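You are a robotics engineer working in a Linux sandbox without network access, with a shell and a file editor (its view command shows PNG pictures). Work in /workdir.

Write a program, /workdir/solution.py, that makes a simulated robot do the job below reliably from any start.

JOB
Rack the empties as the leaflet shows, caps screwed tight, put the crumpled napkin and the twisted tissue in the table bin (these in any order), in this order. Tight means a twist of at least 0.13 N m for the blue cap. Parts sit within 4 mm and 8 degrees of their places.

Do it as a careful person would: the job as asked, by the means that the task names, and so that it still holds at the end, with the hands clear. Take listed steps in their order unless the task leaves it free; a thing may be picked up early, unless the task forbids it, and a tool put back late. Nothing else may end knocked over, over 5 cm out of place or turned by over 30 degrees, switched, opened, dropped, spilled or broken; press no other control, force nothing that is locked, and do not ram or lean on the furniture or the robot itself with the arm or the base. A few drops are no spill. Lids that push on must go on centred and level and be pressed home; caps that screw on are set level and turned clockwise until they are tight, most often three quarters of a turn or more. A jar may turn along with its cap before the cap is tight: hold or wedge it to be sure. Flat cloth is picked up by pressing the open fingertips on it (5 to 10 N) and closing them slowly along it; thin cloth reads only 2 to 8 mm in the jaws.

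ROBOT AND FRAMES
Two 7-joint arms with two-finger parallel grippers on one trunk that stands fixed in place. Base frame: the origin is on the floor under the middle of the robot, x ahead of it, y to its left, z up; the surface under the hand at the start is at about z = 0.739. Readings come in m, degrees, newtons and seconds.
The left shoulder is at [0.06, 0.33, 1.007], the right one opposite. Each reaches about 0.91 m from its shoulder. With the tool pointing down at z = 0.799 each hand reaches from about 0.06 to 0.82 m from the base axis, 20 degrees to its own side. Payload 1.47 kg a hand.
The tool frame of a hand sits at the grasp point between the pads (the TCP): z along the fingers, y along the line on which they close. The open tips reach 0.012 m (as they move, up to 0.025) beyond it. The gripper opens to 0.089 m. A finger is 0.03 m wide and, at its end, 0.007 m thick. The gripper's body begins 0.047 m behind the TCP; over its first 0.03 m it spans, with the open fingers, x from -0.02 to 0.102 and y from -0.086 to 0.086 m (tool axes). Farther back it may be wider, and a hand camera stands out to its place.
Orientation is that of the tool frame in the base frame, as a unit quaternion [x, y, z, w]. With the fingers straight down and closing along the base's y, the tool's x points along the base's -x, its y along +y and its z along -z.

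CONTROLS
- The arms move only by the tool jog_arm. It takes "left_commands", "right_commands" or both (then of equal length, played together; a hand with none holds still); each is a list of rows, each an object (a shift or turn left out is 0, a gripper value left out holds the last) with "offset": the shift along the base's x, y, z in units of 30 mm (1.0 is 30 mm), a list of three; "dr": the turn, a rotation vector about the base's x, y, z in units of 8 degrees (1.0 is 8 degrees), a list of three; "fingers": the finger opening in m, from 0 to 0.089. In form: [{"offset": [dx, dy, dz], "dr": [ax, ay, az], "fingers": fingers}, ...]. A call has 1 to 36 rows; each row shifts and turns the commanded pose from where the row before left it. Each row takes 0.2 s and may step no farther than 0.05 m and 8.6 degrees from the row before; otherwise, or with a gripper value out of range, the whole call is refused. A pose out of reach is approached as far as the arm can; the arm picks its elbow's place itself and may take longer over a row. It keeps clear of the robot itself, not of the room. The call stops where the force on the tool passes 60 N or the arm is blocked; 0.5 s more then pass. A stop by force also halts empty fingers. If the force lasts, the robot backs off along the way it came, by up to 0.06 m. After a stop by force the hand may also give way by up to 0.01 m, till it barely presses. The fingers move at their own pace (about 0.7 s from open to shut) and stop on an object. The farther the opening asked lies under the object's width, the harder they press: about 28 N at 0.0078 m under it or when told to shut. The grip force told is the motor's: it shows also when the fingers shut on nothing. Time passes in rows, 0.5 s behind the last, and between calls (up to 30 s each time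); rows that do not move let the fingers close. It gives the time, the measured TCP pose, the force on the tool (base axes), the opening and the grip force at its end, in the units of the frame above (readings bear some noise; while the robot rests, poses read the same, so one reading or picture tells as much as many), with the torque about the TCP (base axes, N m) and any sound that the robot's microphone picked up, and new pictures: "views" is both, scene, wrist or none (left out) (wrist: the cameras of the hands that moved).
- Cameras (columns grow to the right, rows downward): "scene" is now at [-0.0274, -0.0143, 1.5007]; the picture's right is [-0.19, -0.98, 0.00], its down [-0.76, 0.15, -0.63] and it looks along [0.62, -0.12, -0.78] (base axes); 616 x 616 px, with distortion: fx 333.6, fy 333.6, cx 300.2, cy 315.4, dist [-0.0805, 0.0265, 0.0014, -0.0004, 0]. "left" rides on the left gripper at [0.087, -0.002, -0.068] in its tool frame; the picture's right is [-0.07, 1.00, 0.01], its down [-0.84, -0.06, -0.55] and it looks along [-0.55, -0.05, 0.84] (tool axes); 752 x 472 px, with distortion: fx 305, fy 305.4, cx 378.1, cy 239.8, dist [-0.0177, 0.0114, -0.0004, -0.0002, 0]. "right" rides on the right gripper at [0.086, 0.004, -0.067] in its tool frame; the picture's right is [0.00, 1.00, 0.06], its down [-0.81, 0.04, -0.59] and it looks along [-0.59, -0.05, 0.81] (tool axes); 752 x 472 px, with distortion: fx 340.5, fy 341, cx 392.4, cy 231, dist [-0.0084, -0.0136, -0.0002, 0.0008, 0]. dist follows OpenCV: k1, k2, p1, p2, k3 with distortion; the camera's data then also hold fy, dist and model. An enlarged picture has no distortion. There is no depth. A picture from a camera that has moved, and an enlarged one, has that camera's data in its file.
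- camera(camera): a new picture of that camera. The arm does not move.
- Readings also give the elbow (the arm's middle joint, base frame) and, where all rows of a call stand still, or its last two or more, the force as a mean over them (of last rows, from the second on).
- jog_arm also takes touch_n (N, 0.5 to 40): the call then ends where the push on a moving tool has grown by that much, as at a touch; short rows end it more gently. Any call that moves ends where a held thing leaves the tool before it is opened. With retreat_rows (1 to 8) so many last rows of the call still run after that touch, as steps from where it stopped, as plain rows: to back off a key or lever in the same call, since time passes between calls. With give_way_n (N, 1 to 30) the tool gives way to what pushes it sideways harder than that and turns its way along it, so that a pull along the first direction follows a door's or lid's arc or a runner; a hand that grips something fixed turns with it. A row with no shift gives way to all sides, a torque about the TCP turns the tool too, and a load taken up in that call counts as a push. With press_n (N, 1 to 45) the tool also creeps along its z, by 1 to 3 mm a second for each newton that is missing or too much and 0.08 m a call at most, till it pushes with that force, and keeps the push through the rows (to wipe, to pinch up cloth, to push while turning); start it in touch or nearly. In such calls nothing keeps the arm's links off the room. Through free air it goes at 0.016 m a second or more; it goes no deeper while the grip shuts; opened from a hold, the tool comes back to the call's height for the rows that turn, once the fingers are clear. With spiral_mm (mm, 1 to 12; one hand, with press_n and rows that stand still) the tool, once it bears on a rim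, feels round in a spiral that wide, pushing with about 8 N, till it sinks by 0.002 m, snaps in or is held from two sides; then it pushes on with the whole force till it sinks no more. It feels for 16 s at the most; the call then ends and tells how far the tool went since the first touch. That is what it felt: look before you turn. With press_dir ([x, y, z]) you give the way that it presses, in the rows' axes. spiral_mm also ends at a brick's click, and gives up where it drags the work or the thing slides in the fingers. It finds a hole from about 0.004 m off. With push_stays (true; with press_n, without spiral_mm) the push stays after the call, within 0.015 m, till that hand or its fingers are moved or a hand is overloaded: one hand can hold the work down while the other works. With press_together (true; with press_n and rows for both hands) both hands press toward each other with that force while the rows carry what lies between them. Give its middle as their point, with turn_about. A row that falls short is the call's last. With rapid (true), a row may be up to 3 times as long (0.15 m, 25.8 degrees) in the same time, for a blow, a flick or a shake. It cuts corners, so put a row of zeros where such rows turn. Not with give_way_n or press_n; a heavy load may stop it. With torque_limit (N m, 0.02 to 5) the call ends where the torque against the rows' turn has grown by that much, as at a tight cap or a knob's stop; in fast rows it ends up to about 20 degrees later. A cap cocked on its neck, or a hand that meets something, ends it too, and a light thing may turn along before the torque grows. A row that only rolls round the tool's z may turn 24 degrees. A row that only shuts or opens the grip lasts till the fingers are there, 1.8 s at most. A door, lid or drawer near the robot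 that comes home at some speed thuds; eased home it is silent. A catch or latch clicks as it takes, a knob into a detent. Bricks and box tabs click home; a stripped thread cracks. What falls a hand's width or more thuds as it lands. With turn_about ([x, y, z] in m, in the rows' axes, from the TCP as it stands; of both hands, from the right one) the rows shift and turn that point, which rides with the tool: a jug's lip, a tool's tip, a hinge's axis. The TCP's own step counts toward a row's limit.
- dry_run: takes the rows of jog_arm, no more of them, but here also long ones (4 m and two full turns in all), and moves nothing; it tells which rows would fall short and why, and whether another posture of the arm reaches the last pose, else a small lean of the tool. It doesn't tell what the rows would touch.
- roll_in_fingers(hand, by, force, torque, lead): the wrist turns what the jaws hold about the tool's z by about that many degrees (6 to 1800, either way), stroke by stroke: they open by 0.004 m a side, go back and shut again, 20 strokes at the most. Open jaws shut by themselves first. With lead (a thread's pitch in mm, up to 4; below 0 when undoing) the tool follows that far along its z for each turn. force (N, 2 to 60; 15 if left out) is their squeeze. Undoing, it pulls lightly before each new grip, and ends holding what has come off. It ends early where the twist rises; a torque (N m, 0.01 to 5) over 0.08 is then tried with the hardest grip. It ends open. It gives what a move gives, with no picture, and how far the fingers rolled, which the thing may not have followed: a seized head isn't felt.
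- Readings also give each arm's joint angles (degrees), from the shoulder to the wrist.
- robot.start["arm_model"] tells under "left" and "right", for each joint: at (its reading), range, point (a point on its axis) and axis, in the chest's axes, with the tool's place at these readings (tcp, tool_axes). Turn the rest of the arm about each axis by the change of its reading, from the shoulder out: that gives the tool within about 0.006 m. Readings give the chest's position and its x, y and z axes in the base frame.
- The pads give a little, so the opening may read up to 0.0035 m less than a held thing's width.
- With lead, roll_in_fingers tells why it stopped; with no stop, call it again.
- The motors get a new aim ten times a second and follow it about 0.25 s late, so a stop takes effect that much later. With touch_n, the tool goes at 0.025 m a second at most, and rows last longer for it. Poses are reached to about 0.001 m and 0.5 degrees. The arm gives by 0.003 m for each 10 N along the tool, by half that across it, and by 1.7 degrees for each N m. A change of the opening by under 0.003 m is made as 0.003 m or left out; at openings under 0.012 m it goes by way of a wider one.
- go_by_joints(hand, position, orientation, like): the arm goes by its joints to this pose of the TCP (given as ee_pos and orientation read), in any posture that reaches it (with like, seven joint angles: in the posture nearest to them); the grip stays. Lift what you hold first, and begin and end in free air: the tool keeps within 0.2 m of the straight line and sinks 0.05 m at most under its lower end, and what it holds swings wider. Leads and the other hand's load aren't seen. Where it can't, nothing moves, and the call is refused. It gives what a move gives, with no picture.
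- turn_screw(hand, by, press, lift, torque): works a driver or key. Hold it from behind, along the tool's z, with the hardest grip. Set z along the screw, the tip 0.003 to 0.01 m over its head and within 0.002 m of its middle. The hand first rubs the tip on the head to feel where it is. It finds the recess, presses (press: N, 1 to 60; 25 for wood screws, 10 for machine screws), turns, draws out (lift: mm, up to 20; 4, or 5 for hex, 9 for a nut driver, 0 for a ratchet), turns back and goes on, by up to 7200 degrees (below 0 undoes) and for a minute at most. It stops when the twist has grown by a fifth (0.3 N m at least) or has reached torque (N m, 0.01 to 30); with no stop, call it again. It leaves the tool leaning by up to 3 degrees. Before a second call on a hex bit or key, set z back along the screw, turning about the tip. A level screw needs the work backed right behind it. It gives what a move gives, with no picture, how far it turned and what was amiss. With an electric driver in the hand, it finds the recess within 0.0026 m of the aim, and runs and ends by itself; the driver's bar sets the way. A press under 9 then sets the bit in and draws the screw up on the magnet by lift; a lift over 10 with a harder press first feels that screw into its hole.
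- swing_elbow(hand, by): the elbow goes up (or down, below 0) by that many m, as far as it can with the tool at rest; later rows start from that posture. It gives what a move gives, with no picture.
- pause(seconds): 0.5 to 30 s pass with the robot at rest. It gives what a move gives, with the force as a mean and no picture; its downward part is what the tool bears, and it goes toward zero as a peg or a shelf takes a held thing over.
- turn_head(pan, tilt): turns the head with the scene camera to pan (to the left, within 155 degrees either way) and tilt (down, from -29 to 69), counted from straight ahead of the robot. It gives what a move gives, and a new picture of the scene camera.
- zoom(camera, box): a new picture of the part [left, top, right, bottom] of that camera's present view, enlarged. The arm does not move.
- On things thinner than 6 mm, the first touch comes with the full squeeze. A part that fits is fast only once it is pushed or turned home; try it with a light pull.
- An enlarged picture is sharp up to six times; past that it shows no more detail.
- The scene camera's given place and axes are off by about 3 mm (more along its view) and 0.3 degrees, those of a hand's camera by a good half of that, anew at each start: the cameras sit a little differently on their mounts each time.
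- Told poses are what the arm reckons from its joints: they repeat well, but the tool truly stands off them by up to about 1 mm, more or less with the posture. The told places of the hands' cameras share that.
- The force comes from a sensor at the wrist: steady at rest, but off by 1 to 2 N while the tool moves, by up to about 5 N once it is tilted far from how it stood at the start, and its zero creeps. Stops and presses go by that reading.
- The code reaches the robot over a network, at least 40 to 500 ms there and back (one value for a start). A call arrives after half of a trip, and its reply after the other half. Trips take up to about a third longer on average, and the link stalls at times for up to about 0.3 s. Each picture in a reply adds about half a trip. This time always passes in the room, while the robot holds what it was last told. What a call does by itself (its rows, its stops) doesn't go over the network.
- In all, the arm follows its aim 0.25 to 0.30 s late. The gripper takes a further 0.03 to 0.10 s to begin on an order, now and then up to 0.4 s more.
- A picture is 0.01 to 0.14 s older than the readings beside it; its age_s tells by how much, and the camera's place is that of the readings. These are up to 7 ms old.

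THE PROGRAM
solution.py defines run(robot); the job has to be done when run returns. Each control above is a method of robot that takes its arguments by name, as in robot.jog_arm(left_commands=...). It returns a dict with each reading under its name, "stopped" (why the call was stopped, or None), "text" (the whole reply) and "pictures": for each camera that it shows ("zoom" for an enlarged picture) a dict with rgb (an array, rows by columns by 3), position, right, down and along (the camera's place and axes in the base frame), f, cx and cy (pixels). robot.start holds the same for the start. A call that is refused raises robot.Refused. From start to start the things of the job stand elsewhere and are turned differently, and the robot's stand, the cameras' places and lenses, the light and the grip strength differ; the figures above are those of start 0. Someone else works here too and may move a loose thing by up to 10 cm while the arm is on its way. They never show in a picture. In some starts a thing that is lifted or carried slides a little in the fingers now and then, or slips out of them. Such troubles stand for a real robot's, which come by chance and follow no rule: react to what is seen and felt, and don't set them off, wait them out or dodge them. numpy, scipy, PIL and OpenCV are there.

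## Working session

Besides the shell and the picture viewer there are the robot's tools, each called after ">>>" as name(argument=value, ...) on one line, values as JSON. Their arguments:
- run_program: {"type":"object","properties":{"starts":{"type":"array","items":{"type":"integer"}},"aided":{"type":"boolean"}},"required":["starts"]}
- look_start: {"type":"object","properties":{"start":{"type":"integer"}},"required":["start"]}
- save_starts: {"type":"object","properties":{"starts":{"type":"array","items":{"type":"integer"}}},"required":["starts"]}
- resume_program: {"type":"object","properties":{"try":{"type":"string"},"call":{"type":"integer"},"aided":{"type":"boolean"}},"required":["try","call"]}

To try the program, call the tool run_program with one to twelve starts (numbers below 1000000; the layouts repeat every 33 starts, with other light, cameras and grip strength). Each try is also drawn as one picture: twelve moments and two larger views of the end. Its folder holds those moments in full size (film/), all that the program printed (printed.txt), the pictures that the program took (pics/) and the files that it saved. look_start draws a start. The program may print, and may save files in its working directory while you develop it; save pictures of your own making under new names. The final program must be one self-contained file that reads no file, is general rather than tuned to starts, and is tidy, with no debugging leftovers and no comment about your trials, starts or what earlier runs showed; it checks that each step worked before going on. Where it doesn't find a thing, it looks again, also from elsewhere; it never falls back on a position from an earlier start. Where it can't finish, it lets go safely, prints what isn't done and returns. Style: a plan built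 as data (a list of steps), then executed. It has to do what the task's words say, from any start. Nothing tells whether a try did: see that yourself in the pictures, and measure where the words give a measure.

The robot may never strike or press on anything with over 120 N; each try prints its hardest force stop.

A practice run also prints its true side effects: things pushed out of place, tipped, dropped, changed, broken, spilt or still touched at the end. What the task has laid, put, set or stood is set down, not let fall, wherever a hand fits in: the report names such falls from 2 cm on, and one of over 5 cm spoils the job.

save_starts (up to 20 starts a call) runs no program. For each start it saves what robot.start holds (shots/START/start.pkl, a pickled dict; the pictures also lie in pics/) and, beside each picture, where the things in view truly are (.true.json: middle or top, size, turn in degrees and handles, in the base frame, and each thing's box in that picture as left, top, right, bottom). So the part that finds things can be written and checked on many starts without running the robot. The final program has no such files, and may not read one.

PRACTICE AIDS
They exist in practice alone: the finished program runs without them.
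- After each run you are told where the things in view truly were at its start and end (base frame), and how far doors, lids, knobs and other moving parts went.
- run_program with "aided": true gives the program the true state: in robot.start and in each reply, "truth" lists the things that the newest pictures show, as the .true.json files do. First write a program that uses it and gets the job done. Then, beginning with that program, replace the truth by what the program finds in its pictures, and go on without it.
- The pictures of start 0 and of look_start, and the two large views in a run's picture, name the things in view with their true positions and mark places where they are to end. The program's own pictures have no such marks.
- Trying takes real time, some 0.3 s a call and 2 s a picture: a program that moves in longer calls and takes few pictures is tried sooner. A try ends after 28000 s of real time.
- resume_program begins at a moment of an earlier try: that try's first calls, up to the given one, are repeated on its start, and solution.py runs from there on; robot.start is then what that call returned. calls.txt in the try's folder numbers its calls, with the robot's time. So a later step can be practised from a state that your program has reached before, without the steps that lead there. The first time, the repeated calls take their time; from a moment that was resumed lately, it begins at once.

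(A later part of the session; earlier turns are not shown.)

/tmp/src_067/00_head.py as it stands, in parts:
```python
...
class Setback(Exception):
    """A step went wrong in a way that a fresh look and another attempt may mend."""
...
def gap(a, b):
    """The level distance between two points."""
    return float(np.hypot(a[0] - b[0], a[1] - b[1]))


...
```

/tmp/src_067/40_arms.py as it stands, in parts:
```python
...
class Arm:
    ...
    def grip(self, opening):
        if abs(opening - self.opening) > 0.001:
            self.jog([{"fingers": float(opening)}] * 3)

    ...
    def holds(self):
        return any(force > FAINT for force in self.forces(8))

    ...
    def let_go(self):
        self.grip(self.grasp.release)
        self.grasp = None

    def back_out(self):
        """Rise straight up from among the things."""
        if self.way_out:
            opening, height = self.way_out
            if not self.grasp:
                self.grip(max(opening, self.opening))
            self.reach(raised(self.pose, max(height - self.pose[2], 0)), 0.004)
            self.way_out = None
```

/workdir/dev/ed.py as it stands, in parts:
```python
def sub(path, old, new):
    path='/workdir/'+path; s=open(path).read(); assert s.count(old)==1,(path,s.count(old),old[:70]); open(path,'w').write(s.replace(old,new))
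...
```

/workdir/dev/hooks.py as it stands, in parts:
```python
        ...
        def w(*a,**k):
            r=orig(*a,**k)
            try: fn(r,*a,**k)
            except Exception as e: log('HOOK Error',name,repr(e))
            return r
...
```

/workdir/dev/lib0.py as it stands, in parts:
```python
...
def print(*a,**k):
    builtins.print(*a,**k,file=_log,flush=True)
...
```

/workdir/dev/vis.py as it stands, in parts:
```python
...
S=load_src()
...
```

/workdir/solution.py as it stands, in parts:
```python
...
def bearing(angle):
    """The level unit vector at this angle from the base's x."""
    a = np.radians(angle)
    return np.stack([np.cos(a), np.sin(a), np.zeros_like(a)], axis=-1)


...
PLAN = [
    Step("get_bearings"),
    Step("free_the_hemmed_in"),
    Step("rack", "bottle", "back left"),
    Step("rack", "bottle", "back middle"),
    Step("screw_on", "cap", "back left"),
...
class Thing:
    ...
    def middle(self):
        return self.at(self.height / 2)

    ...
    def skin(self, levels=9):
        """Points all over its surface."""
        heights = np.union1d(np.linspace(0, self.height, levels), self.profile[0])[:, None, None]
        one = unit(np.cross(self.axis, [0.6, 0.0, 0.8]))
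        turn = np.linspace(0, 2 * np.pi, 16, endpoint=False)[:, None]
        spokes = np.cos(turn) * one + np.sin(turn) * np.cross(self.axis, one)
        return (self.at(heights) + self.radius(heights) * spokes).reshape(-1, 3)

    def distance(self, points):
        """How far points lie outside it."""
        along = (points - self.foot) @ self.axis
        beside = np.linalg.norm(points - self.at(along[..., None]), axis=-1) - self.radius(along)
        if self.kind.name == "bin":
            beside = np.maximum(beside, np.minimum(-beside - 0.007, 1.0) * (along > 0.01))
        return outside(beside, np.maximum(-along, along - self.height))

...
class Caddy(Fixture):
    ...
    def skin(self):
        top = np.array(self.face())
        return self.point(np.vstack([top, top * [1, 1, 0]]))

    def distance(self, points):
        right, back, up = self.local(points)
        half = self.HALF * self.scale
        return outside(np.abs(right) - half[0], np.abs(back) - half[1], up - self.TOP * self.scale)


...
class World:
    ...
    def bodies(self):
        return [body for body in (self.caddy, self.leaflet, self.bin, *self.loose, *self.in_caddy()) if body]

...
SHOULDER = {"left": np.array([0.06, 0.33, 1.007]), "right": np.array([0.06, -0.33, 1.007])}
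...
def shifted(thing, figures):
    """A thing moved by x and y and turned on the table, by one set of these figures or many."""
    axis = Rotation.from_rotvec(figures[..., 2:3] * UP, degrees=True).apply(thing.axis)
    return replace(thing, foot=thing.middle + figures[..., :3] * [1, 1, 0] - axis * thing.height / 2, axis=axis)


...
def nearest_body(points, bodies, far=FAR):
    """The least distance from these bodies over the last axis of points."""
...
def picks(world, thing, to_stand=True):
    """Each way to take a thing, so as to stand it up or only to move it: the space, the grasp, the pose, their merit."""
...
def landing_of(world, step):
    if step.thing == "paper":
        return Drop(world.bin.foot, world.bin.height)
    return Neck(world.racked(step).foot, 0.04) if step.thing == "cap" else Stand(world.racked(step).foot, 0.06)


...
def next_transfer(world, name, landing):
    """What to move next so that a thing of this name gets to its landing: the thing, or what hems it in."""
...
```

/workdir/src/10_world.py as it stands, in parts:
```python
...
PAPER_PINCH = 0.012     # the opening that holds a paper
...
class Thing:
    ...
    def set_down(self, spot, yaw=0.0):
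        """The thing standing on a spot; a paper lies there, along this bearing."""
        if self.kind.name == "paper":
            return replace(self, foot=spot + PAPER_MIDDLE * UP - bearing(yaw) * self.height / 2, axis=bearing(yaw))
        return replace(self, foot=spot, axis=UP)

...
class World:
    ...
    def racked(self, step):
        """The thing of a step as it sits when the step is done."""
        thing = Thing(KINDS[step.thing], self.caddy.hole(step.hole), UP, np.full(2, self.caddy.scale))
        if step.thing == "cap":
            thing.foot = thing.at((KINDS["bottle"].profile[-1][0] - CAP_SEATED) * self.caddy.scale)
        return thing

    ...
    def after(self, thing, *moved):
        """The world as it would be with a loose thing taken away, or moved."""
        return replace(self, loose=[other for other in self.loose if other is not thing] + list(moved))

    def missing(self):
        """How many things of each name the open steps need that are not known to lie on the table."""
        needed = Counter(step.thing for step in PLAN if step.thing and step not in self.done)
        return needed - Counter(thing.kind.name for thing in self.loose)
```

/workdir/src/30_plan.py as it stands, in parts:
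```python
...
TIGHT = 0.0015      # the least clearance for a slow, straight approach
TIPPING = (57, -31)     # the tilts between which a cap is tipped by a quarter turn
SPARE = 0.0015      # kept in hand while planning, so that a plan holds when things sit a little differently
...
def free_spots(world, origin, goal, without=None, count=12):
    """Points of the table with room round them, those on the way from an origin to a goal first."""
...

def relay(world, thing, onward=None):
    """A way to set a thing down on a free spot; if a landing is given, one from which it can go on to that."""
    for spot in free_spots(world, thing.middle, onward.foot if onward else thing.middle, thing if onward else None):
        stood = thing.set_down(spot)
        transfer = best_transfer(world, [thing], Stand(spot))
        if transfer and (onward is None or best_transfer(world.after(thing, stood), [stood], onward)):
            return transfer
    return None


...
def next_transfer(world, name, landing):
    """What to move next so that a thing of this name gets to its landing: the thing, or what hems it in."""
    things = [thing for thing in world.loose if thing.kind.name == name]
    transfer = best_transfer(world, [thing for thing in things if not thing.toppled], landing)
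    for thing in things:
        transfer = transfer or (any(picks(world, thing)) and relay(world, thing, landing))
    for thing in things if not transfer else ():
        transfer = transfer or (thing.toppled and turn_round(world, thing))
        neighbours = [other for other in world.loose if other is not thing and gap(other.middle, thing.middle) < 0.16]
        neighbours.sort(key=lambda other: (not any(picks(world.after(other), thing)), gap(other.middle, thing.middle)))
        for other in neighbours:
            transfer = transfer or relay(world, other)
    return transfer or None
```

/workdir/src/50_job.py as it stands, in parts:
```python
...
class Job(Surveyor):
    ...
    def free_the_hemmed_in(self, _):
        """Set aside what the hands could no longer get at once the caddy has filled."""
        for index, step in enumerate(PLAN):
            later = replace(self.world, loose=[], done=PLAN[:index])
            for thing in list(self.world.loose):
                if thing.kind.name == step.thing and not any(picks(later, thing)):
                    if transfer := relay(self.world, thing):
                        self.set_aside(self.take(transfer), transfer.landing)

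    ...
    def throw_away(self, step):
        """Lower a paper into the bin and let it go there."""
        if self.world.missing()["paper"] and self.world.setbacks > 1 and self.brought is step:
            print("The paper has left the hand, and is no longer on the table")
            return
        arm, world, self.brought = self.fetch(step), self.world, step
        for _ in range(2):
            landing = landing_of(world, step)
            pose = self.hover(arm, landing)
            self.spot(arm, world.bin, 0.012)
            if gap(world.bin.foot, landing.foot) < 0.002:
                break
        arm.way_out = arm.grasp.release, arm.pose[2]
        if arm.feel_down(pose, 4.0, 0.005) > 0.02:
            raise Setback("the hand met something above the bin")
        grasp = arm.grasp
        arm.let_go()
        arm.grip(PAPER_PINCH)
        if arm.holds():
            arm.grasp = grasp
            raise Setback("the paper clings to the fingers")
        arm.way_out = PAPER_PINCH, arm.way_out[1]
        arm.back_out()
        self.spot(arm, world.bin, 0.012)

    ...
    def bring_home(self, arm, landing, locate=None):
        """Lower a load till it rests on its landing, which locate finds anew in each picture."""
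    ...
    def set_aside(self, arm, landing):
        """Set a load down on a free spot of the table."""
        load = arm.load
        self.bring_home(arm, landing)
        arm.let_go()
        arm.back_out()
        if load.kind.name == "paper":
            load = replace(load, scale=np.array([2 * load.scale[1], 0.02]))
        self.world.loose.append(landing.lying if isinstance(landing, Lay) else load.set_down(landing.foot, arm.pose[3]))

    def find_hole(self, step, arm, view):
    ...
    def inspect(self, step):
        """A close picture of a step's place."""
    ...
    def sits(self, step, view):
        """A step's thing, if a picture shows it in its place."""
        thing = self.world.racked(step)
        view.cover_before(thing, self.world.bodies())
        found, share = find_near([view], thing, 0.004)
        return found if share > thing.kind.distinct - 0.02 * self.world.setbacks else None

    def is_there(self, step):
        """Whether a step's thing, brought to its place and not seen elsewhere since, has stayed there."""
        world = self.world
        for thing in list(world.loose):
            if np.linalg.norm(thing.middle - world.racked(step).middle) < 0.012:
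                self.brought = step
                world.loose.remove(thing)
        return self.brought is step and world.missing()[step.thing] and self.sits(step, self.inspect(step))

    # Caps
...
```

```bash
cd /workdir; for s in 77 78 79 80; do echo == $s; grep -E '>>|search|transfer' runs/069_start$s/log.txt | grep -v 'Done:' | cut -c1-120 | awk '{k=$0; sub(/^\[[0-9]+\] +/,"",k); if(k!=p) print; p=k}' | sed -e 's/transfer //; s/pick(.*) ->/->/' | head -70; done
```

```text
== 77
[69]   left bottle tilt 24.0 -> Stand(0.753 0.033 0.746)
[98]   right bottle tilt -55.0 -> Stand(0.485 0.039 0.740)
[145]   right bottle tilt 16.0 -> Stand(0.721 -0.046 0.746)
[170] >> SETUP drop bottle [ 0.643 -0.08   0.201] caddy [ 0.06  -0.017  0.201]
[172] >> rack bottle (back middle): left the tool
[199]   search bottle (0.641 -0.079 0.858)  0.40
[199]   left bottle tilt 24.0 -> Stand(0.721 -0.046 0.746)
[231]   left cap tilt 24.0 -> Neck(0.752 0.033 0.897)
[313]   right cap tilt 16.0 -> Neck(0.721 -0.047 0.897)
[332] >> SETUP drop cap [ 0.634 -0.108  0.208] caddy [ 0.089 -0.016  0.208]
[334] >> screw on cap (back middle): left the tool
[361]   search cap (0.617 -0.091 0.755) lying 0.69
[361]   None
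[361] >> screw on cap (back middle): no hand can bring it to its place
[415]   None
[415] >> screw on cap (back middle): no hand can bring it to its place
[437]   None
[437] >> screw on cap (back middle): no hand can bring it to its place
[489]   search cap (0.616 -0.091 0.755) lying 0.65
[489]   None
[489] >> screw on cap (back middle): no hand can bring it to its place
[511]   None
[511] >> screw on cap (back middle): no hand can bring it to its place
[563]   search cap (0.616 -0.091 0.755) lying 0.67
[563]   None
[563] >> screw on cap (back middle): no hand can bring it to its place
[577] >> SETUP gave up screw on cap (back middle)
[577]   right can tilt 24.0 -> Stand(0.690 -0.126 0.746)
[600] >> SETUP drop can [ 0.69  -0.125  0.174] caddy [0.085 0.043 0.174]
[602] >> rack can (back right): left the tool
[628]   search can (0.690 -0.127 0.807)  0.69
[632]   right glass tilt 16.0 -> Stand(0.680 0.062 0.746)
[644] >> SETUP drop glass [ 0.658 -0.357  0.149] caddy [0.312 0.1   0.149]
[646] >> rack glass (front left): left the tool
[672]   search glass (0.669 -0.254 0.766) lying 0.60
[672]   right glass tilt -10.0 -> Stand(0.680 0.062 0.746)
[700]   right glass tilt -90.0 -> Lay(0.471 -0.217 0.764)
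[728]   right glass tilt 65.0 -> Stand(0.487 0.015 0.740)
[751]   left glass tilt 0.0 -> Stand(0.649 -0.018 0.746)
[768] >> SETUP drop glass [0.487 0.015 0.12 ] caddy [ 0.029 -0.199  0.12 ]
[770] >> rack glass (front middle): left the tool
[798]   search glass (0.489 0.013 0.782)  0.73
[798]   left glass tilt -10.0 -> Stand(0.648 -0.017 0.746)
[822]   right cup tilt 16.0 -> Stand(0.616 -0.097 0.746)
[847] >> SETUP drop cup [0.545 0.153 0.25 ] caddy [-0.12  -0.195  0.25 ]
[849] >> rack cup (front right): left the tool
[878]   search cup (0.544 0.156 0.774)  0.96
[878]   left cup tilt -10.0 -> Stand(0.617 -0.097 0.746)
[977] >> rack cup (front right): it does not go all the way down
[1040]   right cup tilt 16.0 -> Stand(0.617 -0.097 0.746)
[1141] >> rack cup (front right): it does not sit in its hole
[1170]   search cup (0.605 -0.098 0.795) lying 0.58
[1170]   search cap None  
[1170]   left cup tilt -33.0 -> Stand(0.487 0.015 0.740)
[1194]   left cup tilt 8.0 -> Stand(0.617 -0.097 0.746)
[1290]   left paper tilt 0.0 -> Drop(0.770 0.403 0.740)
[1302] >> SETUP drop paper [0.597 0.39  0.215] caddy [-0.36  -0.234  0.215]
[1304] >> throw away paper: left the tool
[1330]   search paper (0.608 0.445 0.755)  
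[1330]   search cap None  
[1330]   left paper tilt 0.0 -> Drop(0.770 0.403 0.740)
[1338] >> throw away paper: the hand met something above the paper
[1389]   search cap None  
[1389]   left paper tilt 16.0 -> Drop(0.769 0.402 0.740)
[1415]   left paper tilt 24.0 -> Drop(0.771 0.404 0.740)
[1453]   search cap None  
[1453]   search paper None  
[1467] >> Not done: screw on cap (back middle)
== 78
[73]   right bottle tilt 16.0 -> Stand(0.686 0.021 0.751)
[102]   right can tilt 0.0 -> Stand(0.461 -0.264 0.744)
[119] >> SETUP drop can [ 0.55  -0.326  0.182] caddy [ 0.202 -0.172  0.182]
[121] >> rack bottle (back middle): left the tool
[146]   search can (0.542 -0.136 0.773) lying 0.62
[146]   right bottle tilt -65.0 -> Stand(0.459 -0.289 0.744)
[179]   left bottle tilt 24.0 -> Stand(0.712 -0.073 0.751)
[219]   left cap tilt 16.0 -> Neck(0.686 0.020 0.924)
[301]   right cap tilt 16.0 -> Neck(0.711 -0.075 0.924)
[322] >> SETUP drop cap [0.613 0.082 0.285] caddy [-0.176 -0.005  0.285]
[324] >> screw on cap (back middle): left the tool
[353]   search cap (0.604 0.096 0.752)  1.03
[353]   right cap tilt 8.0 -> Neck(0.712 -0.073 0.924)
[453]   None
[453] >> rack can (back right): no hand can bring it to its place
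[479]   None
[479] >> rack can (back right): no hand can bring it to its place
[532]   None
[532] >> rack can (back right): no hand can bring it to its place
[554]   None
[554] >> rack can (back right): no hand can bring it to its place
[608]   None
[608] >> rack can (back right): no hand can bring it to its place
[630]   None
[630] >> rack can (back right): no hand can bring it to its place
[683]   None
[683] >> rack can (back right): no hand can bring it to its place
[697] >> SETUP gave up rack can (back right)
[697]   right glass tilt 8.0 -> Stand(0.600 -0.002 0.751)
[710] >> SETUP drop glass [ 0.739 -0.387  0.209] caddy [ 0.31  -0.006  0.209]
[712] >> rack glass (front left): left the tool
[738]   search glass (0.869 -0.398 0.774) lying 0.71
[738]   left glass tilt -10.0 -> Stand(0.600 -0.002 0.751)
[761]   right glass tilt 120.0 -> Lay(0.461 -0.242 0.772)
[788]   right glass tilt 65.0 -> Stand(0.459 -0.289 0.744)
[814]   right glass tilt 8.0 -> Stand(0.625 -0.098 0.751)
[829] >> SETUP drop glass [ 0.625 -0.097  0.219] caddy [-0.    -0.04   0.219]
[831] >> rack glass (front middle): left the tool
[859]   search glass None  
[859] >> rack glass (front middle): not all things are to be seen
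[911]   search glass None  
[911] >> rack glass (front middle): not all things are to be seen
[933]   search glass None  
[933] >> rack glass (front middle): not all things are to be seen
[985]   search glass None  
[985] >> rack glass (front middle): not all things are to be seen
[1007]   search glass None  
[1007] >> rack glass (front middle): not all things are to be seen
[1059]   search glass None  
[1059] >> rack glass (front middle): not all things are to be seen
[1073] >> SETUP gave up rack glass (front middle)
[1073]   right cup tilt 0.0 -> Stand(0.650 -0.190 0.751)
[1100] >> SETUP drop cup [0.506 0.094 0.221] caddy [-0.215 -0.107  0.221]
[1102] >> rack cup (front right): left the tool
[1128]   search cup (0.508 0.097 0.783)  0.83
[1128]   search glass None  
[1128]   right cup tilt -10.0 -> Stand(0.650 -0.191 0.751)
[1145] >> rack cup (front right): stopped in row 2 (right hand): the held thing left the tool; the commanded pose is now
[1203]   search cup (0.509 0.097 0.783)  0.88
[1203]   search glass None  
[1203]   right cup tilt 16.0 -> Stand(0.650 -0.190 0.751)
[1239]   left paper tilt 0.0 -> Drop(0.709 0.195 0.744)
[1254] >> SETUP drop paper [0.559 0.226 0.222] caddy [-0.329 -0.023  0.222]
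[1256] >> throw away paper: left the tool
[1282]   search paper (0.587 0.213 0.759)  
[1282]   search glass None  
[1282]   left paper tilt 0.0 -> Drop(0.709 0.195 0.744)
[1308]   left paper tilt 16.0 -> Drop(0.711 0.192 0.744)
[1346]   search glass None  
[1346]   search paper None  
== 79
[77]   right bottle tilt 8.0 -> Stand(0.685 -0.363 0.751)
[108]   right bottle tilt -65.0 -> Stand(0.336 -0.573 0.745)
[144]   right bottle tilt 0.0 -> Stand(0.627 -0.437 0.751)
[164] >> SETUP drop bottle [ 0.469 -0.511  0.209] caddy [ 0.156 -0.033  0.209]
[166] >> rack bottle (back middle): left the tool
[191]   search bottle (0.357 -0.661 0.772) lying 0.54
[191]   right bottle tilt -55.0 -> Stand(0.320 -0.593 0.745)
[224]   right bottle tilt -10.0 -> Stand(0.627 -0.437 0.751)
[250]   right cap tilt 0.0 -> Neck(0.684 -0.363 0.917)
[292]   right cap tilt -10.0 -> Neck(0.627 -0.437 0.917)
[308] >> SETUP drop cap [ 0.569 -0.419  0.288] caddy [ 0.02  -0.01   0.288]
[310] >> screw on cap (back middle): left the tool
[336]   search cap (0.569 -0.397 0.772) lying 0.78
[336]   None
[336] >> screw on cap (back middle): no hand can bring it to its place
[387]   search cap (0.567 -0.397 0.773) lying 0.67
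[387]   None
[387] >> screw on cap (back middle): no hand can bring it to its place
[409]   None
[409] >> screw on cap (back middle): no hand can bring it to its place
[461]   search cap (0.568 -0.397 0.771) lying 0.68
[461]   None
[461] >> screw on cap (back middle): no hand can bring it to its place
[483]   None
[483] >> screw on cap (back middle): no hand can bring it to its place
[534]   search cap (0.568 -0.397 0.773) lying 0.68
[534]   None
[534] >> screw on cap (back middle): no hand can bring it to its place
[548] >> SETUP gave up screw on cap (back middle)
[548]   right can tilt 0.0 -> Stand(0.570 -0.511 0.751)
[565] >> SETUP drop can [ 0.555 -0.487  0.186] caddy [0.084 0.02  0.186]
[567] >> rack can (back right): left the tool
[592]   search can (0.444 -0.651 0.772) lying 0.64
[592]   right cup tilt -10.0 -> Stand(0.254 -0.636 0.745)
[617]   right can tilt 65.0 -> Stand(0.371 -0.569 0.745)
[647]   right can tilt -10.0 -> Stand(0.570 -0.511 0.751)
[672]   right glass tilt 8.0 -> Stand(0.616 -0.310 0.751)
[686] >> SETUP drop glass [ 0.605 -0.284  0.231] caddy [-0.108 -0.063  0.231]
[688] >> rack glass (front left): left the tool
[714]   search glass None  
[714]   right glass tilt 40.0 -> Stand(0.617 -0.310 0.751)
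[813] >> rack glass (front left): it does not go all the way down
[880]   search cap (0.568 -0.397 0.771) lying 0.67
[880]   search glass (0.560 -0.179 0.773) lying 0.62
[880]   search glass None  
[885]   left glass tilt 75.0 -> Stand(0.555 -0.173 0.745)
[915]   right glass tilt 16.0 -> Stand(0.617 -0.310 0.751)
[938] >> rack glass (front left): it has slid too far in the fingers
[973]   search glass (0.629 -0.201 0.773) lying 0.70
[973]   search glass None  
[977]   left paper tilt 24.0 -> Stand(0.493 -0.251 0.745)
[997] >> SETUP drop paper [ 0.493 -0.251  0.198] caddy [-0.065 -0.173  0.198]
[999] >> rack glass (front middle): left the tool
[1026]   search paper (0.500 -0.264 0.760)  
[1026]   right paper tilt -10.0 -> Stand(0.632 -0.075 0.745)
[1043]   right paper tilt -10.0 -> Stand(0.493 -0.251 0.745)
[1057]   right paper tilt -10.0 -> Stand(0.632 -0.075 0.745)
[1072]   right paper tilt -10.0 -> Stand(0.493 -0.251 0.745)
[1086]   right paper tilt -10.0 -> Stand(0.632 -0.075 0.745)
[1101] >> rack glass (front middle): no hand can bring it to its place
[1158]   search cap (0.568 -0.397 0.772) lying 0.67
[1158]   right paper tilt 16.0 -> Stand(0.493 -0.251 0.745)
[1181]   right paper tilt 8.0 -> Stand(0.632 -0.075 0.745)
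[1195]   right paper tilt 16.0 -> Stand(0.493 -0.251 0.745)
[1212]   right paper tilt 8.0 -> Stand(0.632 -0.075 0.745)
[1226]   right paper tilt 16.0 -> Stand(0.493 -0.251 0.745)
[1240] >> rack glass (front middle): no hand can bring it to its place
[1267]   right paper tilt 8.0 -> Stand(0.632 -0.075 0.745)
[1286]   left paper tilt 8.0 -> Stand(0.493 -0.251 0.745)
[1310]   left paper tilt 8.0 -> Stand(0.632 -0.075 0.745)
== 80
[68]   right bottle tilt 0.0 -> Stand(0.692 -0.155 0.735)
[95]   right bottle tilt -55.0 -> Stand(0.418 -0.425 0.729)
[123]   right bottle tilt 8.0 -> Stand(0.726 -0.236 0.735)
[142] >> SETUP drop bottle [ 0.552 -0.324  0.219] caddy [ 0.015 -0.15   0.219]
[144] >> rack bottle (back middle): left the tool
[170]   search bottle (0.486 -0.216 0.754) lying 0.72
[170]   search cap (0.436 -0.151 0.736)  0.88
[170]   right bottle tilt -65.0 -> Stand(0.491 -0.237 0.729)
[197]   right bottle tilt -10.0 -> Stand(0.726 -0.237 0.735)
[228]   right cap tilt 0.0 -> Neck(0.693 -0.155 0.891)
[276]   right cap tilt 0.0 -> Neck(0.726 -0.236 0.891)
[290] >> SETUP drop cap [ 0.503 -0.169  0.218] caddy [-0.147 -0.137  0.218]
[292] >> screw on cap (back middle): left the tool
[318]   search cap (0.446 -0.110 0.736)  0.99
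[318]   right cap tilt 0.0 -> Neck(0.726 -0.236 0.891)
[378] >> screw on cap (back middle): the cap lay mouth up
[433]   right cap tilt 0.0 -> Neck(0.726 -0.237 0.891)
[497]   right can tilt 8.0 -> Stand(0.759 -0.318 0.735)
[512] >> SETUP drop can [ 0.744 -0.342  0.134] caddy [0.104 0.021 0.134]
[514] >> rack can (back right): left the tool
[541]   search can (0.829 -0.107 0.755) lying 0.70
[541]   None
[541] >> rack can (back right): no hand can bring it to its place
[590]   None
[590] >> rack can (back right): no hand can bring it to its place
[612]   None
[612] >> rack can (back right): no hand can bring it to its place
[660]   None
[660] >> rack can (back right): no hand can bring it to its place
[682]   None
[682] >> rack can (back right): no hand can bring it to its place
[731]   None
[731] >> rack can (back right): no hand can bring it to its place
[745] >> SETUP gave up rack can (back right)
[745]   right glass tilt 0.0 -> Stand(0.618 -0.186 0.735)
[751] >> rack glass (front left): the glass is not where it was
[778]   search glass (0.520 -0.663 0.772)  0.67
[778]   right glass tilt -10.0 -> Stand(0.617 -0.186 0.735)
[795] >> SETUP drop glass [ 0.598 -0.284  0.235] caddy [-0.005 -0.092  0.235]
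[797] >> rack glass (front left): left the tool
[852]   search glass (0.566 -0.510 0.755) lying 0.53
[852]   right glass tilt 24.0 -> Stand(0.617 -0.186 0.735)
[876]   right glass tilt 65.0 -> Stand(0.461 -0.255 0.729)
[885] >> rack glass (front middle): the glass is not where it was
[913]   search glass (0.564 -0.510 0.757) lying 0.48
[913]   right glass tilt 65.0 -> Stand(0.461 -0.255 0.729)
[940]   right glass tilt 0.0 -> Stand(0.651 -0.267 0.735)
[949] >> rack glass (front middle): the glass is not where it was
[1005]   search glass (0.461 -0.257 0.772)  0.55
[1005]   right glass tilt 24.0 -> Stand(0.651 -0.267 0.735)
[1029] >> SETUP drop glass [ 0.465 -0.256  0.216] caddy [-0.081 -0.205  0.216]
[1031] >> rack glass (front middle): left the tool
[1056]   search glass (0.497 -0.428 0.756) lying 0.57
[1056]   right glass tilt -90.0 -> Lay(0.423 -0.235 0.754)
[1076]   right glass tilt 65.0 -> Stand(0.461 -0.255 0.729)
[1100]   right glass tilt 8.0 -> Stand(0.651 -0.267 0.735)
[1125]   right cup tilt 0.0 -> Stand(0.685 -0.349 0.735)
[1142] >> SETUP drop cup [ 0.679 -0.331  0.249] caddy [ 0.07  -0.036  0.249]
[1144] >> rack cup (front right): left the tool
[1172]   search cup (0.678 -0.332 0.805)  0.83
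[1172]   right cup tilt 0.0 -> Stand(0.684 -0.349 0.735)
[1194]   right paper tilt 0.0 -> Drop(0.808 -0.013 0.729)
[1205] >> SETUP drop paper [0.592 0.017 0.213] caddy [-0.285  0.016  0.213]
[1207] >> throw away paper: left the tool
[1234]   search paper (0.666 0.054 0.744)  
[1234]   right paper tilt 16.0 -> Drop(0.808 -0.013 0.729)
[1262]   right paper tilt 24.0 -> Drop(0.809 -0.013 0.729)
[1302]   search paper None  
[1316] >> Not done: rack can (back right)
```

```bash
cd /workdir/runs; n=0; for d in 0{18,19,20,21,23,24,34,35,36,37,63,67}_*; do f=$d/log.txt; [ -f $f ] || f=$d/printed.txt; n=$((n+1)); grep -HE 'left the tool|slipped out|slid too far' $f | cut -c1-130; done; echo $n runs; grep -B6 -A1 'left the tool' 069_start78/moves.txt | grep -B6 -A1 'stopped in row' | cut -c1-200 | head -12
```

```text
018_start0/log.txt:[407] >> rack cup (front right): stopped in row 1 (right hand): the held thing left the tool; the commanded pos
019_start34/log.txt:[269] >> rack can (back right): stopped in row 2 (left hand): the held thing left the tool; the commanded pose
019_start37/log.txt:[272] >> rack glass (front left): stopped in row 3 (right hand): the held thing left the tool; the commanded p
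019_start38/log.txt:[195] >> screw on cap (back middle): stopped in row 4 (right hand): the held thing left the tool; the commande
024_start44/log.txt:[383] >> rack glass (front left): stopped in row 2 (right hand): the held thing left the tool; the commanded p
036_start34/log.txt:[520] >> rack can (back right): it has slid too far in the fingers
036_start47/log.txt:[108] >> rack bottle (back middle): stopped in row 3 (right hand): the held thing left the tool; the commanded
037_start66/printed.txt:rack bottle (back middle): stopped in row 3 (right hand): the held thing left the tool; the commanded pose
037_start66/printed.txt:rack bottle (back middle): stopped in row 3 (right hand): the held thing left the tool; the commanded pose
037_start66/printed.txt:rack cup (front right): stopped in row 6 (left hand): the held thing left the tool; the commanded pose is 
037_start68/printed.txt:rack bottle (back middle): stopped in row 3 (right hand): the held thing left the tool; the commanded pose
037_start71/printed.txt:rack bottle (back middle): stopped in row 2 (right hand): the held thing left the tool; the commanded pose
063_start66/log.txt:[319] >> rack glass (front left): stopped in row 2 (left hand): the held thing left the tool; the commanded po
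067_start68/log.txt:[156] >> rack bottle (back middle): the bottle has slipped out of the hand
067_start68/log.txt:[441] >> rack glass (front left): stopped in row 2 (right hand): the held thing left the tool; the commanded p
55 runs
[162] 294.6 r 3r  (0.546 -0.386 0.778 -98 27) F [-0.4, -0.3, -0.5] T [-0.01, -0.04, 0.02] w 0.062 0.1 q [-23, 28, 28, 117, -50, 56, 137]  
[162]   grip 62.5 -> 62.0 0.1N
[163] 295.9 r 3r  (0.546 -0.386 0.778 -98 27) F [-0.7, -0.3, -0.4] T [-0.01, -0.07, 0.03] w 0.0584 0.3 q [-23, 28, 28, 117, -50, 56, 137]  
[163]   grip 57.5 -> 58.4 0.3N
[164] 297.2 r 3r  (0.546 -0.386 0.778 -98 27) F [-0.6, -0.3, -0.5] T [-0.02, -0.06, 0.03] w 0.062 0.0 q [-23, 28, 28, 117, -50, 56, 137]  
[164]   grip 62.0 -> 62.0 0.0N
[165] 298.9 r 3r  (0.546 -0.386 0.777 -98 27) F [-0.5, -0.1, -1.1] T [-0.06, -0.04, 0.03] w 0.0572 0.2 q [-22, 28, 28, 117, -50, 56, 137] stopped in row 3 (right hand): the held thing left the tool; t
[165]   grip 57.0 -> 57.2 0.2N
--
[1083]   grip 56.7 -> 56.8 1.3N
[1084] 1777.7 r pause  (0.559 0.145 0.820 70 -0) F [-1.5, -0.5, 0.3] T [0.12, -0.15, 0.02] w 0.0568 1.2 q [38, 55, 10, 58, -9, 67, -23]  
[1085] 1778.9 r pause  (0.559 0.145 0.820 70 -0) F [-1.8, -0.6, 0.4] T [0.12, -0.21, 0.02] w 0.0568 1.5 q [38, 55, 10, 58, -9, 67, -23]  
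```

```bash
cd /workdir/runs; for x in 018_start0:407 019_start34:269 019_start37:272 019_start38:195 024_start44:383 036_start47:108 063_start66:319 067_start68:441 069_start78:1145; do d=${x%:*}; n=${x#*:}; echo $d; grep -E "^\[($((n-4))|$((n-3))|$((n-2))|$((n-1))|$n)\] [0-9]" $d/moves.txt | sed -E 's/ T \[[^]]*\]//; s/ q \[.*//' | cut -c1-110; done
```

```text
018_start0
[403] 643.8 r 1r  (0.448 -0.038 0.868 40 8) F [-0.3, 0.5, 0.1] w 0.076 0.0
[404] 646.8 r 12r {'touch_n': 4.0} (0.448 -0.038 0.811 40 8) F [-0.4, 0.4, 0.1] w 0.076 0.1
[406] 649.2 r 1r  (0.448 -0.037 0.811 40 8) F [-0.5, 0.2, 1.4] w 0.0515 1.0
[407] 649.9 r 2r  (0.447 -0.038 0.833 41 8) F [-0.3, 0.2, -0.3] w 0.0515 1.4
019_start34
[265] 479.7 l 1r  (0.812 0.202 0.918 -10 32) F [0.0, 1.3, -0.6] w 0.0688 0.1
[266] 483.0 l 13r {'touch_n': 4.0} (0.813 0.202 0.855 -10 32) F [0.3, 1.1, -0.6] w 0.0688 0.0
[268] 485.2 l 1r  (0.813 0.202 0.855 -10 32) F [0.0, 1.0, 1.8] w 0.0454 16.4
[269] 485.9 l 3r  (0.813 0.201 0.876 -10 32) F [0.2, 0.9, -0.7] w 0.0446 0.1
019_start37
[268] 541.4 r 1r  (0.552 0.130 0.885 40 8) F [0.2, 0.1, 0.1] w 0.076 0.0
[269] 545.0 r 13r {'touch_n': 4.0} (0.552 0.131 0.824 40 8) F [0.0, 0.0, 0.3] w 0.076 0.0
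[271] 547.3 r 1r  (0.552 0.131 0.824 40 8) F [0.1, -0.2, 0.4] w 0.0569 18.9
[272] 549.0 r 3r  (0.552 0.131 0.885 40 8) F [0.2, 0.2, 0.1] w 0.0542 0.1
019_start38
[192] 343.9 r 1r  (0.511 -0.017 0.767 20 16) F [0.1, 0.0, 0.3] w 0.034 27.5
[193] 344.9 r 2r  (0.511 -0.018 0.810 20 16) F [0.3, -0.6, -0.1] w 0.034 27.9
[195] 346.9 r 6r  (0.511 -0.017 0.921 20 16) F [0.3, -0.1, -0.1] w 0.0221 0.0
024_start44
[379] 611.1 r 1r  (0.654 -0.358 0.881 0 16) F [-0.1, -0.3, -0.6] w 0.0732 0.0
[380] 614.3 r 13r {'touch_n': 4.0} (0.655 -0.358 0.821 0 16) F [-0.1, -0.3, -0.6] w 0.0732 0.1
[382] 616.0 r 3r  (0.655 -0.358 0.821 -0 16) F [-0.3, -0.4, -0.6] w 0.0545 18.2
[383] 617.4 r 2r  (0.655 -0.358 0.881 0 16) F [-0.3, -0.3, -0.7] w 0.0515 0.0
036_start47
[105] 191.7 r 3r  (0.442 -0.452 0.765 44 -33) F [-0.3, -0.4, 0.6] w 0.0516 3.6
[106] 193.1 r 3r  (0.442 -0.451 0.845 44 -33) F [-0.3, -0.2, -0.3] w 0.0497 0.1
[107] 194.3 r pause  (0.442 -0.451 0.845 44 -33) F [-0.2, -0.3, -0.2] w 0.0497 0.0
[108] 195.5 r pause  (0.442 -0.451 0.845 44 -33) F [-0.2, -0.1, -0.2] w 0.0497 0.1
063_start66
[316] 531.1 l 3r  (0.644 0.281 0.824 -50 -10) F [0.8, 0.6, 0.0] w 0.0571 16.8
[317] 532.4 l 2r  (0.644 0.281 0.884 -50 -10) F [0.7, 0.8, 0.3] w 0.0523 0.0
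[318] 533.5 l pause  (0.644 0.281 0.884 -50 -10) F [0.7, 0.7, 0.2] w 0.0523 0.1
[319] 534.5 l pause  (0.644 0.281 0.884 -50 -10) F [0.7, 0.6, 0.2] w 0.0523 0.1
067_start68
[437] 710.0 r pause  (0.342 0.045 0.887 50 -0) F [0.0, 0.0, 0.2] w 0.0516 0.1
[438] 711.1 r pause  (0.342 0.045 0.887 50 -0) F [-0.1, 0.1, 0.2] w 0.0516 0.0
[439] 712.2 r pause  (0.342 0.045 0.887 50 -0) F [-0.2, -0.1, 0.3] w 0.0516 0.0
[440] 713.3 r pause  (0.342 0.045 0.887 50 -0) F [-0.1, 0.1, 0.3] w 0.0516 0.1
[441] 714.4 r pause  (0.342 0.045 0.887 50 -0) F [-0.2, 0.1, 0.3] w 0.0516 0.1
069_start78
[1141] 1871.3 r pause  (0.508 0.099 0.877 60 -10) F [-1.1, -1.0, -0.6] w 0.0568 0.0
[1142] 1872.5 r pause  (0.508 0.099 0.877 60 -10) F [-1.2, -1.0, -0.8] w 0.0568 0.0
[1143] 1873.7 r pause  (0.508 0.099 0.877 60 -10) F [-1.3, -0.9, -0.7] w 0.0568 0.0
[1144] 1874.8 r pause  (0.508 0.099 0.877 60 -10) F [-1.2, -0.9, -0.7] w 0.0568 0.1
[1145] 1876.1 r pause  (0.508 0.099 0.877 60 -10) F [-1.3, -0.9, -0.6] w 0.0568 0.2
```

```bash
cd /workdir/runs/069_start79; grep -nE 'NEW twisted|NEW crumpled' log.txt | tail -8 | cut -c1-120; grep -E '>>' log.txt | tail -22 | cut -c1-130
```

```text
289:[1046]   !!NEW twisted tissue (0.630 -0.077 0.758) None 51
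293:[1060]   !!NEW twisted tissue (0.491 -0.250 0.758) None 16
374:[1584]   !!NEW twisted tissue (0.506 -0.242 0.753) None 15
378:[1620]   !!NEW twisted tissue (0.646 -0.065 0.753) None 16
386:[1682]   !!NEW twisted tissue (0.472 -0.251 0.818) None 62
391:[1705]   !!NEW twisted tissue (0.295 0.058 0.013) None 826
438:[1876]   !!NEW crumpled napkin (0.743 -0.019 0.758) None 27
447:[1912]   !!NEW crumpled napkin (0.741 -0.207 0.764) None 185
[1853] >> SETUP drop paper [ 0.707 -0.022  0.145] caddy [-0.378 -0.144  0.145]
[1855] >> throw away paper: left the tool
[1912] >> Done: throw away paper
[1912] >> throw away paper: not all things are to be seen
[1942] >> throw away paper: not all things are to be seen
[1993] >> throw away paper: not all things are to be seen
[2015] >> throw away paper: not all things are to be seen
[2067] >> throw away paper: not all things are to be seen
[2089] >> throw away paper: not all things are to be seen
[2140] >> throw away paper: not all things are to be seen
[2154] >> SETUP gave up throw away paper
[2154] >> Done: throw away paper
[2162] >> look it over: a cap is not in its place
[2192] >> look it over: a cap is not in its place
[2251] >> look it over: a cap is not in its place
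[2281] >> look it over: a cap is not in its place
[2339] >> look it over: a cap is not in its place
[2369] >> look it over: a cap is not in its place
[2426] >> look it over: a cap is not in its place
[2440] >> SETUP gave up look it over
[2440] >> Done: look it over
[2454] >> Not done: screw on cap (back middle); rack glass (front middle); throw away paper; look it over
```

```bash
cd /workdir/runs/069_start79; awk -F'[][]' '$2>=1660 && $2<=1706' moves.txt | sed -E 's/ T \[[^]]*\]//; s/ q \[[^]]*\]//' | grep -v pause | cut -c1-150 | head -60
```

```text
[1660] camera {'camera': 'left'}
[1661] 2987.3 l 1r  (0.645 -0.070 0.839 39 16) F [0.7, 0.2, 0.6] w 0.0605 0.1  
[1662] 2988.2 l 1r  (0.645 -0.069 0.841 39 16) F [0.2, 0.4, 0.1] w 0.0605 0.0  
[1663] 2991.7 l 14r {'touch_n': 4.0} (0.646 -0.069 0.776 39 16) F [0.5, 0.9, 0.2] w 0.0605 0.1  
[1664] 2994.0 l 3r  (0.646 -0.070 0.778 39 16) F [-0.2, 0.7, 3.2] w 0.0172 15.9  
[1664]   grip 12.0 -> 17.2 15.9N
[1665] 2995.4 l 3r  (0.646 -0.069 0.838 39 16) F [0.2, 0.5, 0.6] w 0.0168 14.4  
[1666] 2997.2 l 4r  (0.645 -0.069 0.935 39 16) F [0.1, 0.5, -0.2] w 0.0168 14.9  
[1667] 2999.1 l 6r  (0.589 -0.135 0.966 3 16) F [0.5, 0.5, -0.2] w 0.0168 14.7  
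[1668] 3001.0 l 6r  (0.531 -0.199 0.995 -34 16) F [1.1, -0.4, -0.6] w 0.0164 14.4  
[1669] 3002.2 l swing_elbow  (0.531 -0.199 0.995 -34 16) F [0.6, -0.3, -0.3] w 0.0164 14.7  
[1670] 3004.3 l 7r  (0.492 -0.244 0.994 -80 16) F [0.7, -0.4, -0.3] w 0.0164 15.9  
[1671] 3006.2 l 6r  (0.493 -0.244 0.826 -80 16) F [1.0, -0.3, -0.6] w 0.0164 15.6  
[1672] 3007.6 l swing_elbow  (0.493 -0.244 0.826 -80 16) F [1.0, -0.3, -0.5] w 0.0164 15.5  
[1673] 3008.6 l 1r  (0.492 -0.244 0.826 -80 16) F [1.1, -0.4, -0.6] w 0.0164 15.9  
[1674] 3009.5 l 1r  (0.491 -0.245 0.825 -80 16) F [1.1, -0.4, -0.5] w 0.0164 15.8  
[1675] 3010.4 l 1r  (0.493 -0.244 0.826 -80 16) F [1.0, -0.2, -0.6] w 0.0164 16.5  
[1676] 3014.2 l 15r {'touch_n': 2.8} (0.492 -0.245 0.782 -80 16) F [1.0, -0.1, -0.8] w 0.0164 15.0  
[1677] 3016.3 l 17r {'touch_n': 2.8} (0.492 -0.244 0.780 -80 16) F [0.5, 0.2, 0.9] w 0.0164 16.4 stopped in row 7 (left hand): the force on the tool c
[1677]   down short 13.9
[1678] 3018.1 l 3r  (0.491 -0.245 0.779 -80 16) F [0.9, -0.1, -0.7] w 0.0384 0.0  
[1679] 3019.2 l 2r  (0.491 -0.244 0.826 -80 16) F [1.4, -0.3, -0.9] w 0.0384 0.0  
[1679]   transfer left paper tilt 16.0 pick(0.492 -0.244 0.776 -80 16) -> Stand(0.632 -0.075 0.745)
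[1680] 3024.1 l 1r  (0.492 -0.245 0.841 -80 16) F [1.1, -0.2, -0.9] w 0.0384 0.0  
[1681] 3025.9 l 3r  (0.493 -0.245 0.841 -80 16) F [1.1, -0.2, -0.7] w 0.0664 0.1  
[1682]   !!NEW twisted tissue (0.472 -0.251 0.818) None 62
[1682] camera {'camera': 'left'}
[1682] >> rack glass (front middle): the paper is not where it was
[1696] >> SETUP gave up rack glass (front middle)
[1696] >> Done: rack glass (front middle)
[1696]   transfer right cup tilt 0.0 pick(0.254 -0.638 0.819 -60 0) -> Stand(0.501 -0.458 0.751)
[1697] 3045.6 l 6r  (0.492 -0.245 0.994 -80 16) F [1.0, -0.4, -1.0] w 0.0664 0.1  
[1698] 3047.6 l 6r  (0.446 -0.118 1.097 -65 33) F [2.0, -1.2, -1.2] w 0.0664 0.1  
[1699] 3049.5 l 6r  (0.397 0.009 1.198 -49 50) F [2.0, -1.3, -0.8] w 0.0664 0.0  
[1700] 3051.5 l 6r  (0.352 0.135 1.300 -34 67) F [2.2, -1.1, -0.5] w 0.0664 0.1  
[1701] 3053.0 r 3r  (0.339 -0.541 1.300 -37 39) F [-1.1, -3.3, -2.2] w 0.0796 0.1  
[1702] 3055.0 r 6r  (0.296 -0.590 1.148 -48 20) F [-0.5, -2.1, -1.1] w 0.0796 0.0  
[1703] 3056.9 r 6r  (0.254 -0.638 0.994 -60 -0) F [0.2, -1.5, -0.6] w 0.0796 0.0  
[1704] 3058.5 r 4r  (0.254 -0.638 0.876 -60 -0) F [0.1, -1.3, -0.6] w 0.0796 0.0  
[1705]   !!NEW twisted tissue (0.295 0.058 0.013) None 826
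[1705] camera {'camera': 'right'}
[1705]   near cup q=0.86 err[-0.6 -0.7 -0.6] tilt 0/0.0 moved [-0.2 0.6]
[1706] 3061.7 r 12r {'touch_n': 4.0} (0.255 -0.638 0.835 -60 0) F [0.3, -1.2, -0.3] w 0.0796 0.0 stopped in row 11 (right hand): the force on the tool
[1706]   down short 16.0
[1706] >> rack cup (front right): the hand met something above the cup
```

```bash
cd /workdir/dev; python - <<'E'
from ed import *
sub('src/40_arms.py','''    def back_out(self):''','''    def check_rid_of(self, grasp):
        """Make sure that a paper that has been let go does not cling to a finger."""
        self.grip(PAPER_PINCH)
        if self.holds():
            self.grasp = grasp
            raise Setback("the paper clings to the fingers")

    def back_out(self):''')
sub('src/50_job.py','''        arm.grip(PAPER_PINCH)
        if arm.holds():
            arm.grasp = grasp
            raise Setback("the paper clings to the fingers")
        arm.way_out''','''        arm.check_rid_of(grasp)
        arm.way_out''')
sub('src/50_job.py','''        load = arm.load
        self.bring_home(arm, landing)
        arm.let_go()
        arm.back_out()
        if load.kind.name == "paper":
''','''        self.bring_home(arm, landing)
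        grasp, load = arm.grasp, arm.load
        arm.let_go()
        arm.back_out()
        if load.kind.name == "paper":
            arm.check_rid_of(grasp)
''')
sub('src/50_job.py','''        """Whether a step's thing, brought to its place and not seen elsewhere since, has stayed there."""
        world = self.world
        for thing in list(world.loose):
            if np.linalg.norm(thing.middle - world.racked(step).middle) < 0.012:
                self.brought = step
                world.loose.remove(thing)
        return self.brought is step and world.missing()[step.thing] and self.sits(step, self.inspect(step))
''','''        """Whether a step's thing is in its place already; it is sought there only if it is not seen elsewhere."""
        world, place = self.world, self.world.racked(step).middle
        world.loose = [thing for thing in world.loose if np.linalg.norm(thing.middle - place) > 0.012]
        may_be = world.missing()[step.thing] and (self.brought is step or world.setbacks > 2)
        return may_be and self.sits(step, self.inspect(step))
''')
sub('src/30_plan.py','''def relay(world, thing, onward=None):
    """A way to set a thing down on a free spot; if a landing is given, one from which it can go on to that."""
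    for spot in free_spots(world, thing.middle, onward.foot if onward else thing.middle, thing if onward else None):
        stood = thing.set_down(spot)
''','''def relay(world, thing, onward=None, away_from=None):
    """A way to set a thing down on a free spot; if a landing is given, one from which it can go on to that."""
    for spot in free_spots(world, thing.middle, onward.foot if onward else thing.middle, thing if onward else None):
        if away_from and gap(spot, away_from.middle) < NEIGHBOURING:
            continue
        stood = thing.set_down(spot)
''')
sub('src/30_plan.py','''        neighbours = [other for other in world.loose if other is not thing and gap(other.middle, thing.middle) < 0.16]
''','''        neighbours = [other for other in world.after(thing).loose if gap(other.middle, thing.middle) < NEIGHBOURING]
''')
sub('src/30_plan.py','''transfer or relay(world, other)''','''transfer or relay(world, other, away_from=thing)''')
sub('src/30_plan.py','''TIPPING = (57''','''NEIGHBOURING = 0.16     # things this near may keep the hand from each other
TIPPING = (57''')
E
cd ..; dev/build; cd dev; timeout 560 ./all.sh t_plan.py
```

```text
2203 solution.py
 0 bo-r8 bo-r-65>bo-r0 ca-r8/130 ca-r0/290 ca-r0 gl-r8 gl-l16 cu-l32 pa-l0 pa-r0 18
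 1 bo-r0 bo-r-55>bo-r0 ca-r0/280 ca-r16/270 ca-l32 gl-r0 gl-r0 cu-l8 pa-l16 pa-l-10 18
 2 bo-r8 bo-r-55>bo-r0 ca-l16/120 ca-r0/280 ca-r16 gl-r0 gl-l8 cu-r16 pa-l0 pa-l-10 23
 3 bo-r16 bo-l-65>bo-l0 ca-l0/280 ca-l0/280 ca-l16 gl-r16 gl-r24 cu-r8 pa-l0 pa-l0 18
 4 bo-r16 bo-r-65>bo-r0 ca-r16/90 ca-r0/280 ca-r0 gl-r8 gl-l32 cu-r16 pa-l16 pa-l-20 15
 5 bo-r8 bo-l-65>bo-r16 ca-r16/150 ca-r16/110 ca-r16 gl-l16 gl-r8 cu-r8 pa-l0 pa-l0 15
 6 bo-r48 bo-l-55>bo-l16 ca-l16/130 ca-l8/100 ca-r8 gl-l8 gl-l0 cu-r16 pa-l0 pa-l0 17
 7 bo-r0 bo-l-55>bo-r0 ca-r0/280 ca-r16/270 ca-r0 gl-l-10 gl-r0 cu-r0 pa-l0 pa-l0 21
 8 bo-r16 bo-r-65>bo-r8 ca-l16/130 ca-r0/280 ca-r0 gl-l16 gl-r16 cu-r8 pa-l0 pa-l0 17
 9 bo-l0 bo-r75>bo-l8 ca-l0/280 ca-l16/130 ca-r32 gl-l8 gl-l8 cu-r32 pa-l0 pa-l8 18
10 early:ca-r8 bo-r0 bo-r-55>bo-r0 ca-r0/280 ca-r8/280 ca-r0 gl-r0 gl-l-10 cu-r16 pa-l16 pa-l-20 17
11 bo-l24 bo-r-55>bo-r16 ca-l24/70 ca-r16/90 ca-r24 gl-r16 gl-r0 cu-r16 pa-l0 pa-l0 17
12 bo-r16 ca-r0>bo-r-65>bo-r16 ca-l16/120 ca-r16/120 ca-r8 gl-r8 gl-l8 cu-r8 pa-l0 pa-l8 22
13 bo-r8 bo-r-65>bo-r0 ca-r0/280 ca-r-10/300 ca-r0 gl-r8 gl-r40 cu-r16 pa-r24 pa-r16 15
14 bo-r0 bo-r57>bo-r8 ca-r0/290 ca-r0/280 ca-r8 gl-l16 gl-r8 cu-r0 pa-r0 pa-r16 17
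15 bo-r8 bo-r-65>bo-r0 ca-l0/280 ca-r0/280 ca-r0 gl-r8 gl-l0 cu-r8 pa-l8 pa-l-10 17
16 bo-r24 bo-r-65>bo-r8 ca-l8/120 ca-r16/130 ca-r0 gl-r8 gl-r16 cu-l8 pa-l0 pa-l0 25
17 bo-r16 bo-r-55>bo-r16 ca-r24/110 ca-r16/80 ca-l16>ca-r16 gl-r8 gl-r24 cu-r0 pa-l0 pa-l0 15
18 bo-r24 bo-r-55>bo-r8 ca-r24/80 ca-r16/120 ca-l40>ca-r0 gl-r8 gl-r8 cu-r0 pa-l0 pa-l16 15
19 bo-l24 bo-r57>bo-r0 ca-l0/280 ca-r0/280 ca-r0 gl-l0 gl-r16 cu-l0 pa-l8 pa-l-10 18
```

```bash
cd /workdir/dev; cat > t_moved.py <<'E'
from t_plan import *
rng=np.random.default_rng(int(sys.argv[1])); bad=0; N=0
for it in range(int(sys.argv[2])):
    L=int(rng.integers(20)); w=world(L); out=f'{L:2d}'
    def do(tr):
        w.loose.remove(tr.thing); return f'{tr.thing.kind.name[:3]}-{tr.side[0]}{tr.grasp.tilt:.0f}'
    def move(th):
        for _ in range(50):
            d=rng.uniform(.05,.1)*S.bearing(rng.uniform(0,360)); m=S.shifted(th,np.array([d[0],d[1],rng.uniform(-20,20)])); e=m.middle-w.table.centre
            if abs(e@S.bearing(w.table.yaw))<w.table.half[0]-.05 and abs(e@S.bearing(w.table.yaw+90))<w.table.half[1]-.06 and S.nearest_body(m.skin(),[b for b in w.bodies() if b is not th])>.015:
                th.foot,th.axis=m.foot,m.axis; return
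    for i,st in enumerate(S.PLAN):
        later=replace(w,loose=[],done=S.PLAN[:i])
        for th in [t for t in w.loose if t.kind.name==st.thing and not any(S.picks(later,t))]:
            tr=S.relay(w,th)
            if tr: do(tr); w.loose.append(th.set_down(tr.landing.foot))
    for st in S.PLAN:
        if not st.thing: continue
        landing=S.landing_of(w,st); o=''
        tr=S.next_transfer(w,st.thing,landing)
        if tr is None: print(L,st,'NONE before'); break
        th=tr.thing; move(th); N+=1; keep=pickle.dumps(w)
        for _ in range(5):
            tr=S.next_transfer(w,st.thing,landing)
            if tr is None: break
            o+=do(tr)
            if tr.landing is landing: break
            w.loose.append(tr.landing.lying if isinstance(tr.landing,S.Lay) else tr.thing.set_down(tr.landing.foot)); o+='>'
        if tr is None or tr.landing is not landing:
            bad+=1; name=f'/workdir/out/bad{sys.argv[1]}_{bad}.pkl'; open(name,'wb').write(keep)
            print(name[-12:],L,st,'FAIL',o,th.kind.name,th.toppled,th.middle.round(3),f'r{min(S.gap(th.middle,s) for s in S.SHOULDER.values()):.2f}',[(type(b).__name__[:3] if not isinstance(b,S.Thing) else b.kind.name,round(b.distance(th.skin()).min(),3)) for b in w.bodies() if b is not th and b.distance(th.skin()).min()<.07],flush=True)
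            if th in w.loose: w.loose.remove(th)
        w.done.append(st)
print(bad,N)
E
export OMP_NUM_THREADS=1 OPENBLAS_NUM_THREADS=1; cp ../solution.py /tmp/sol_copy.py; (python t_moved.py 1 25 > /tmp/m1 2>&1 &) ; sleep 2; echo started
```

```text
started
```

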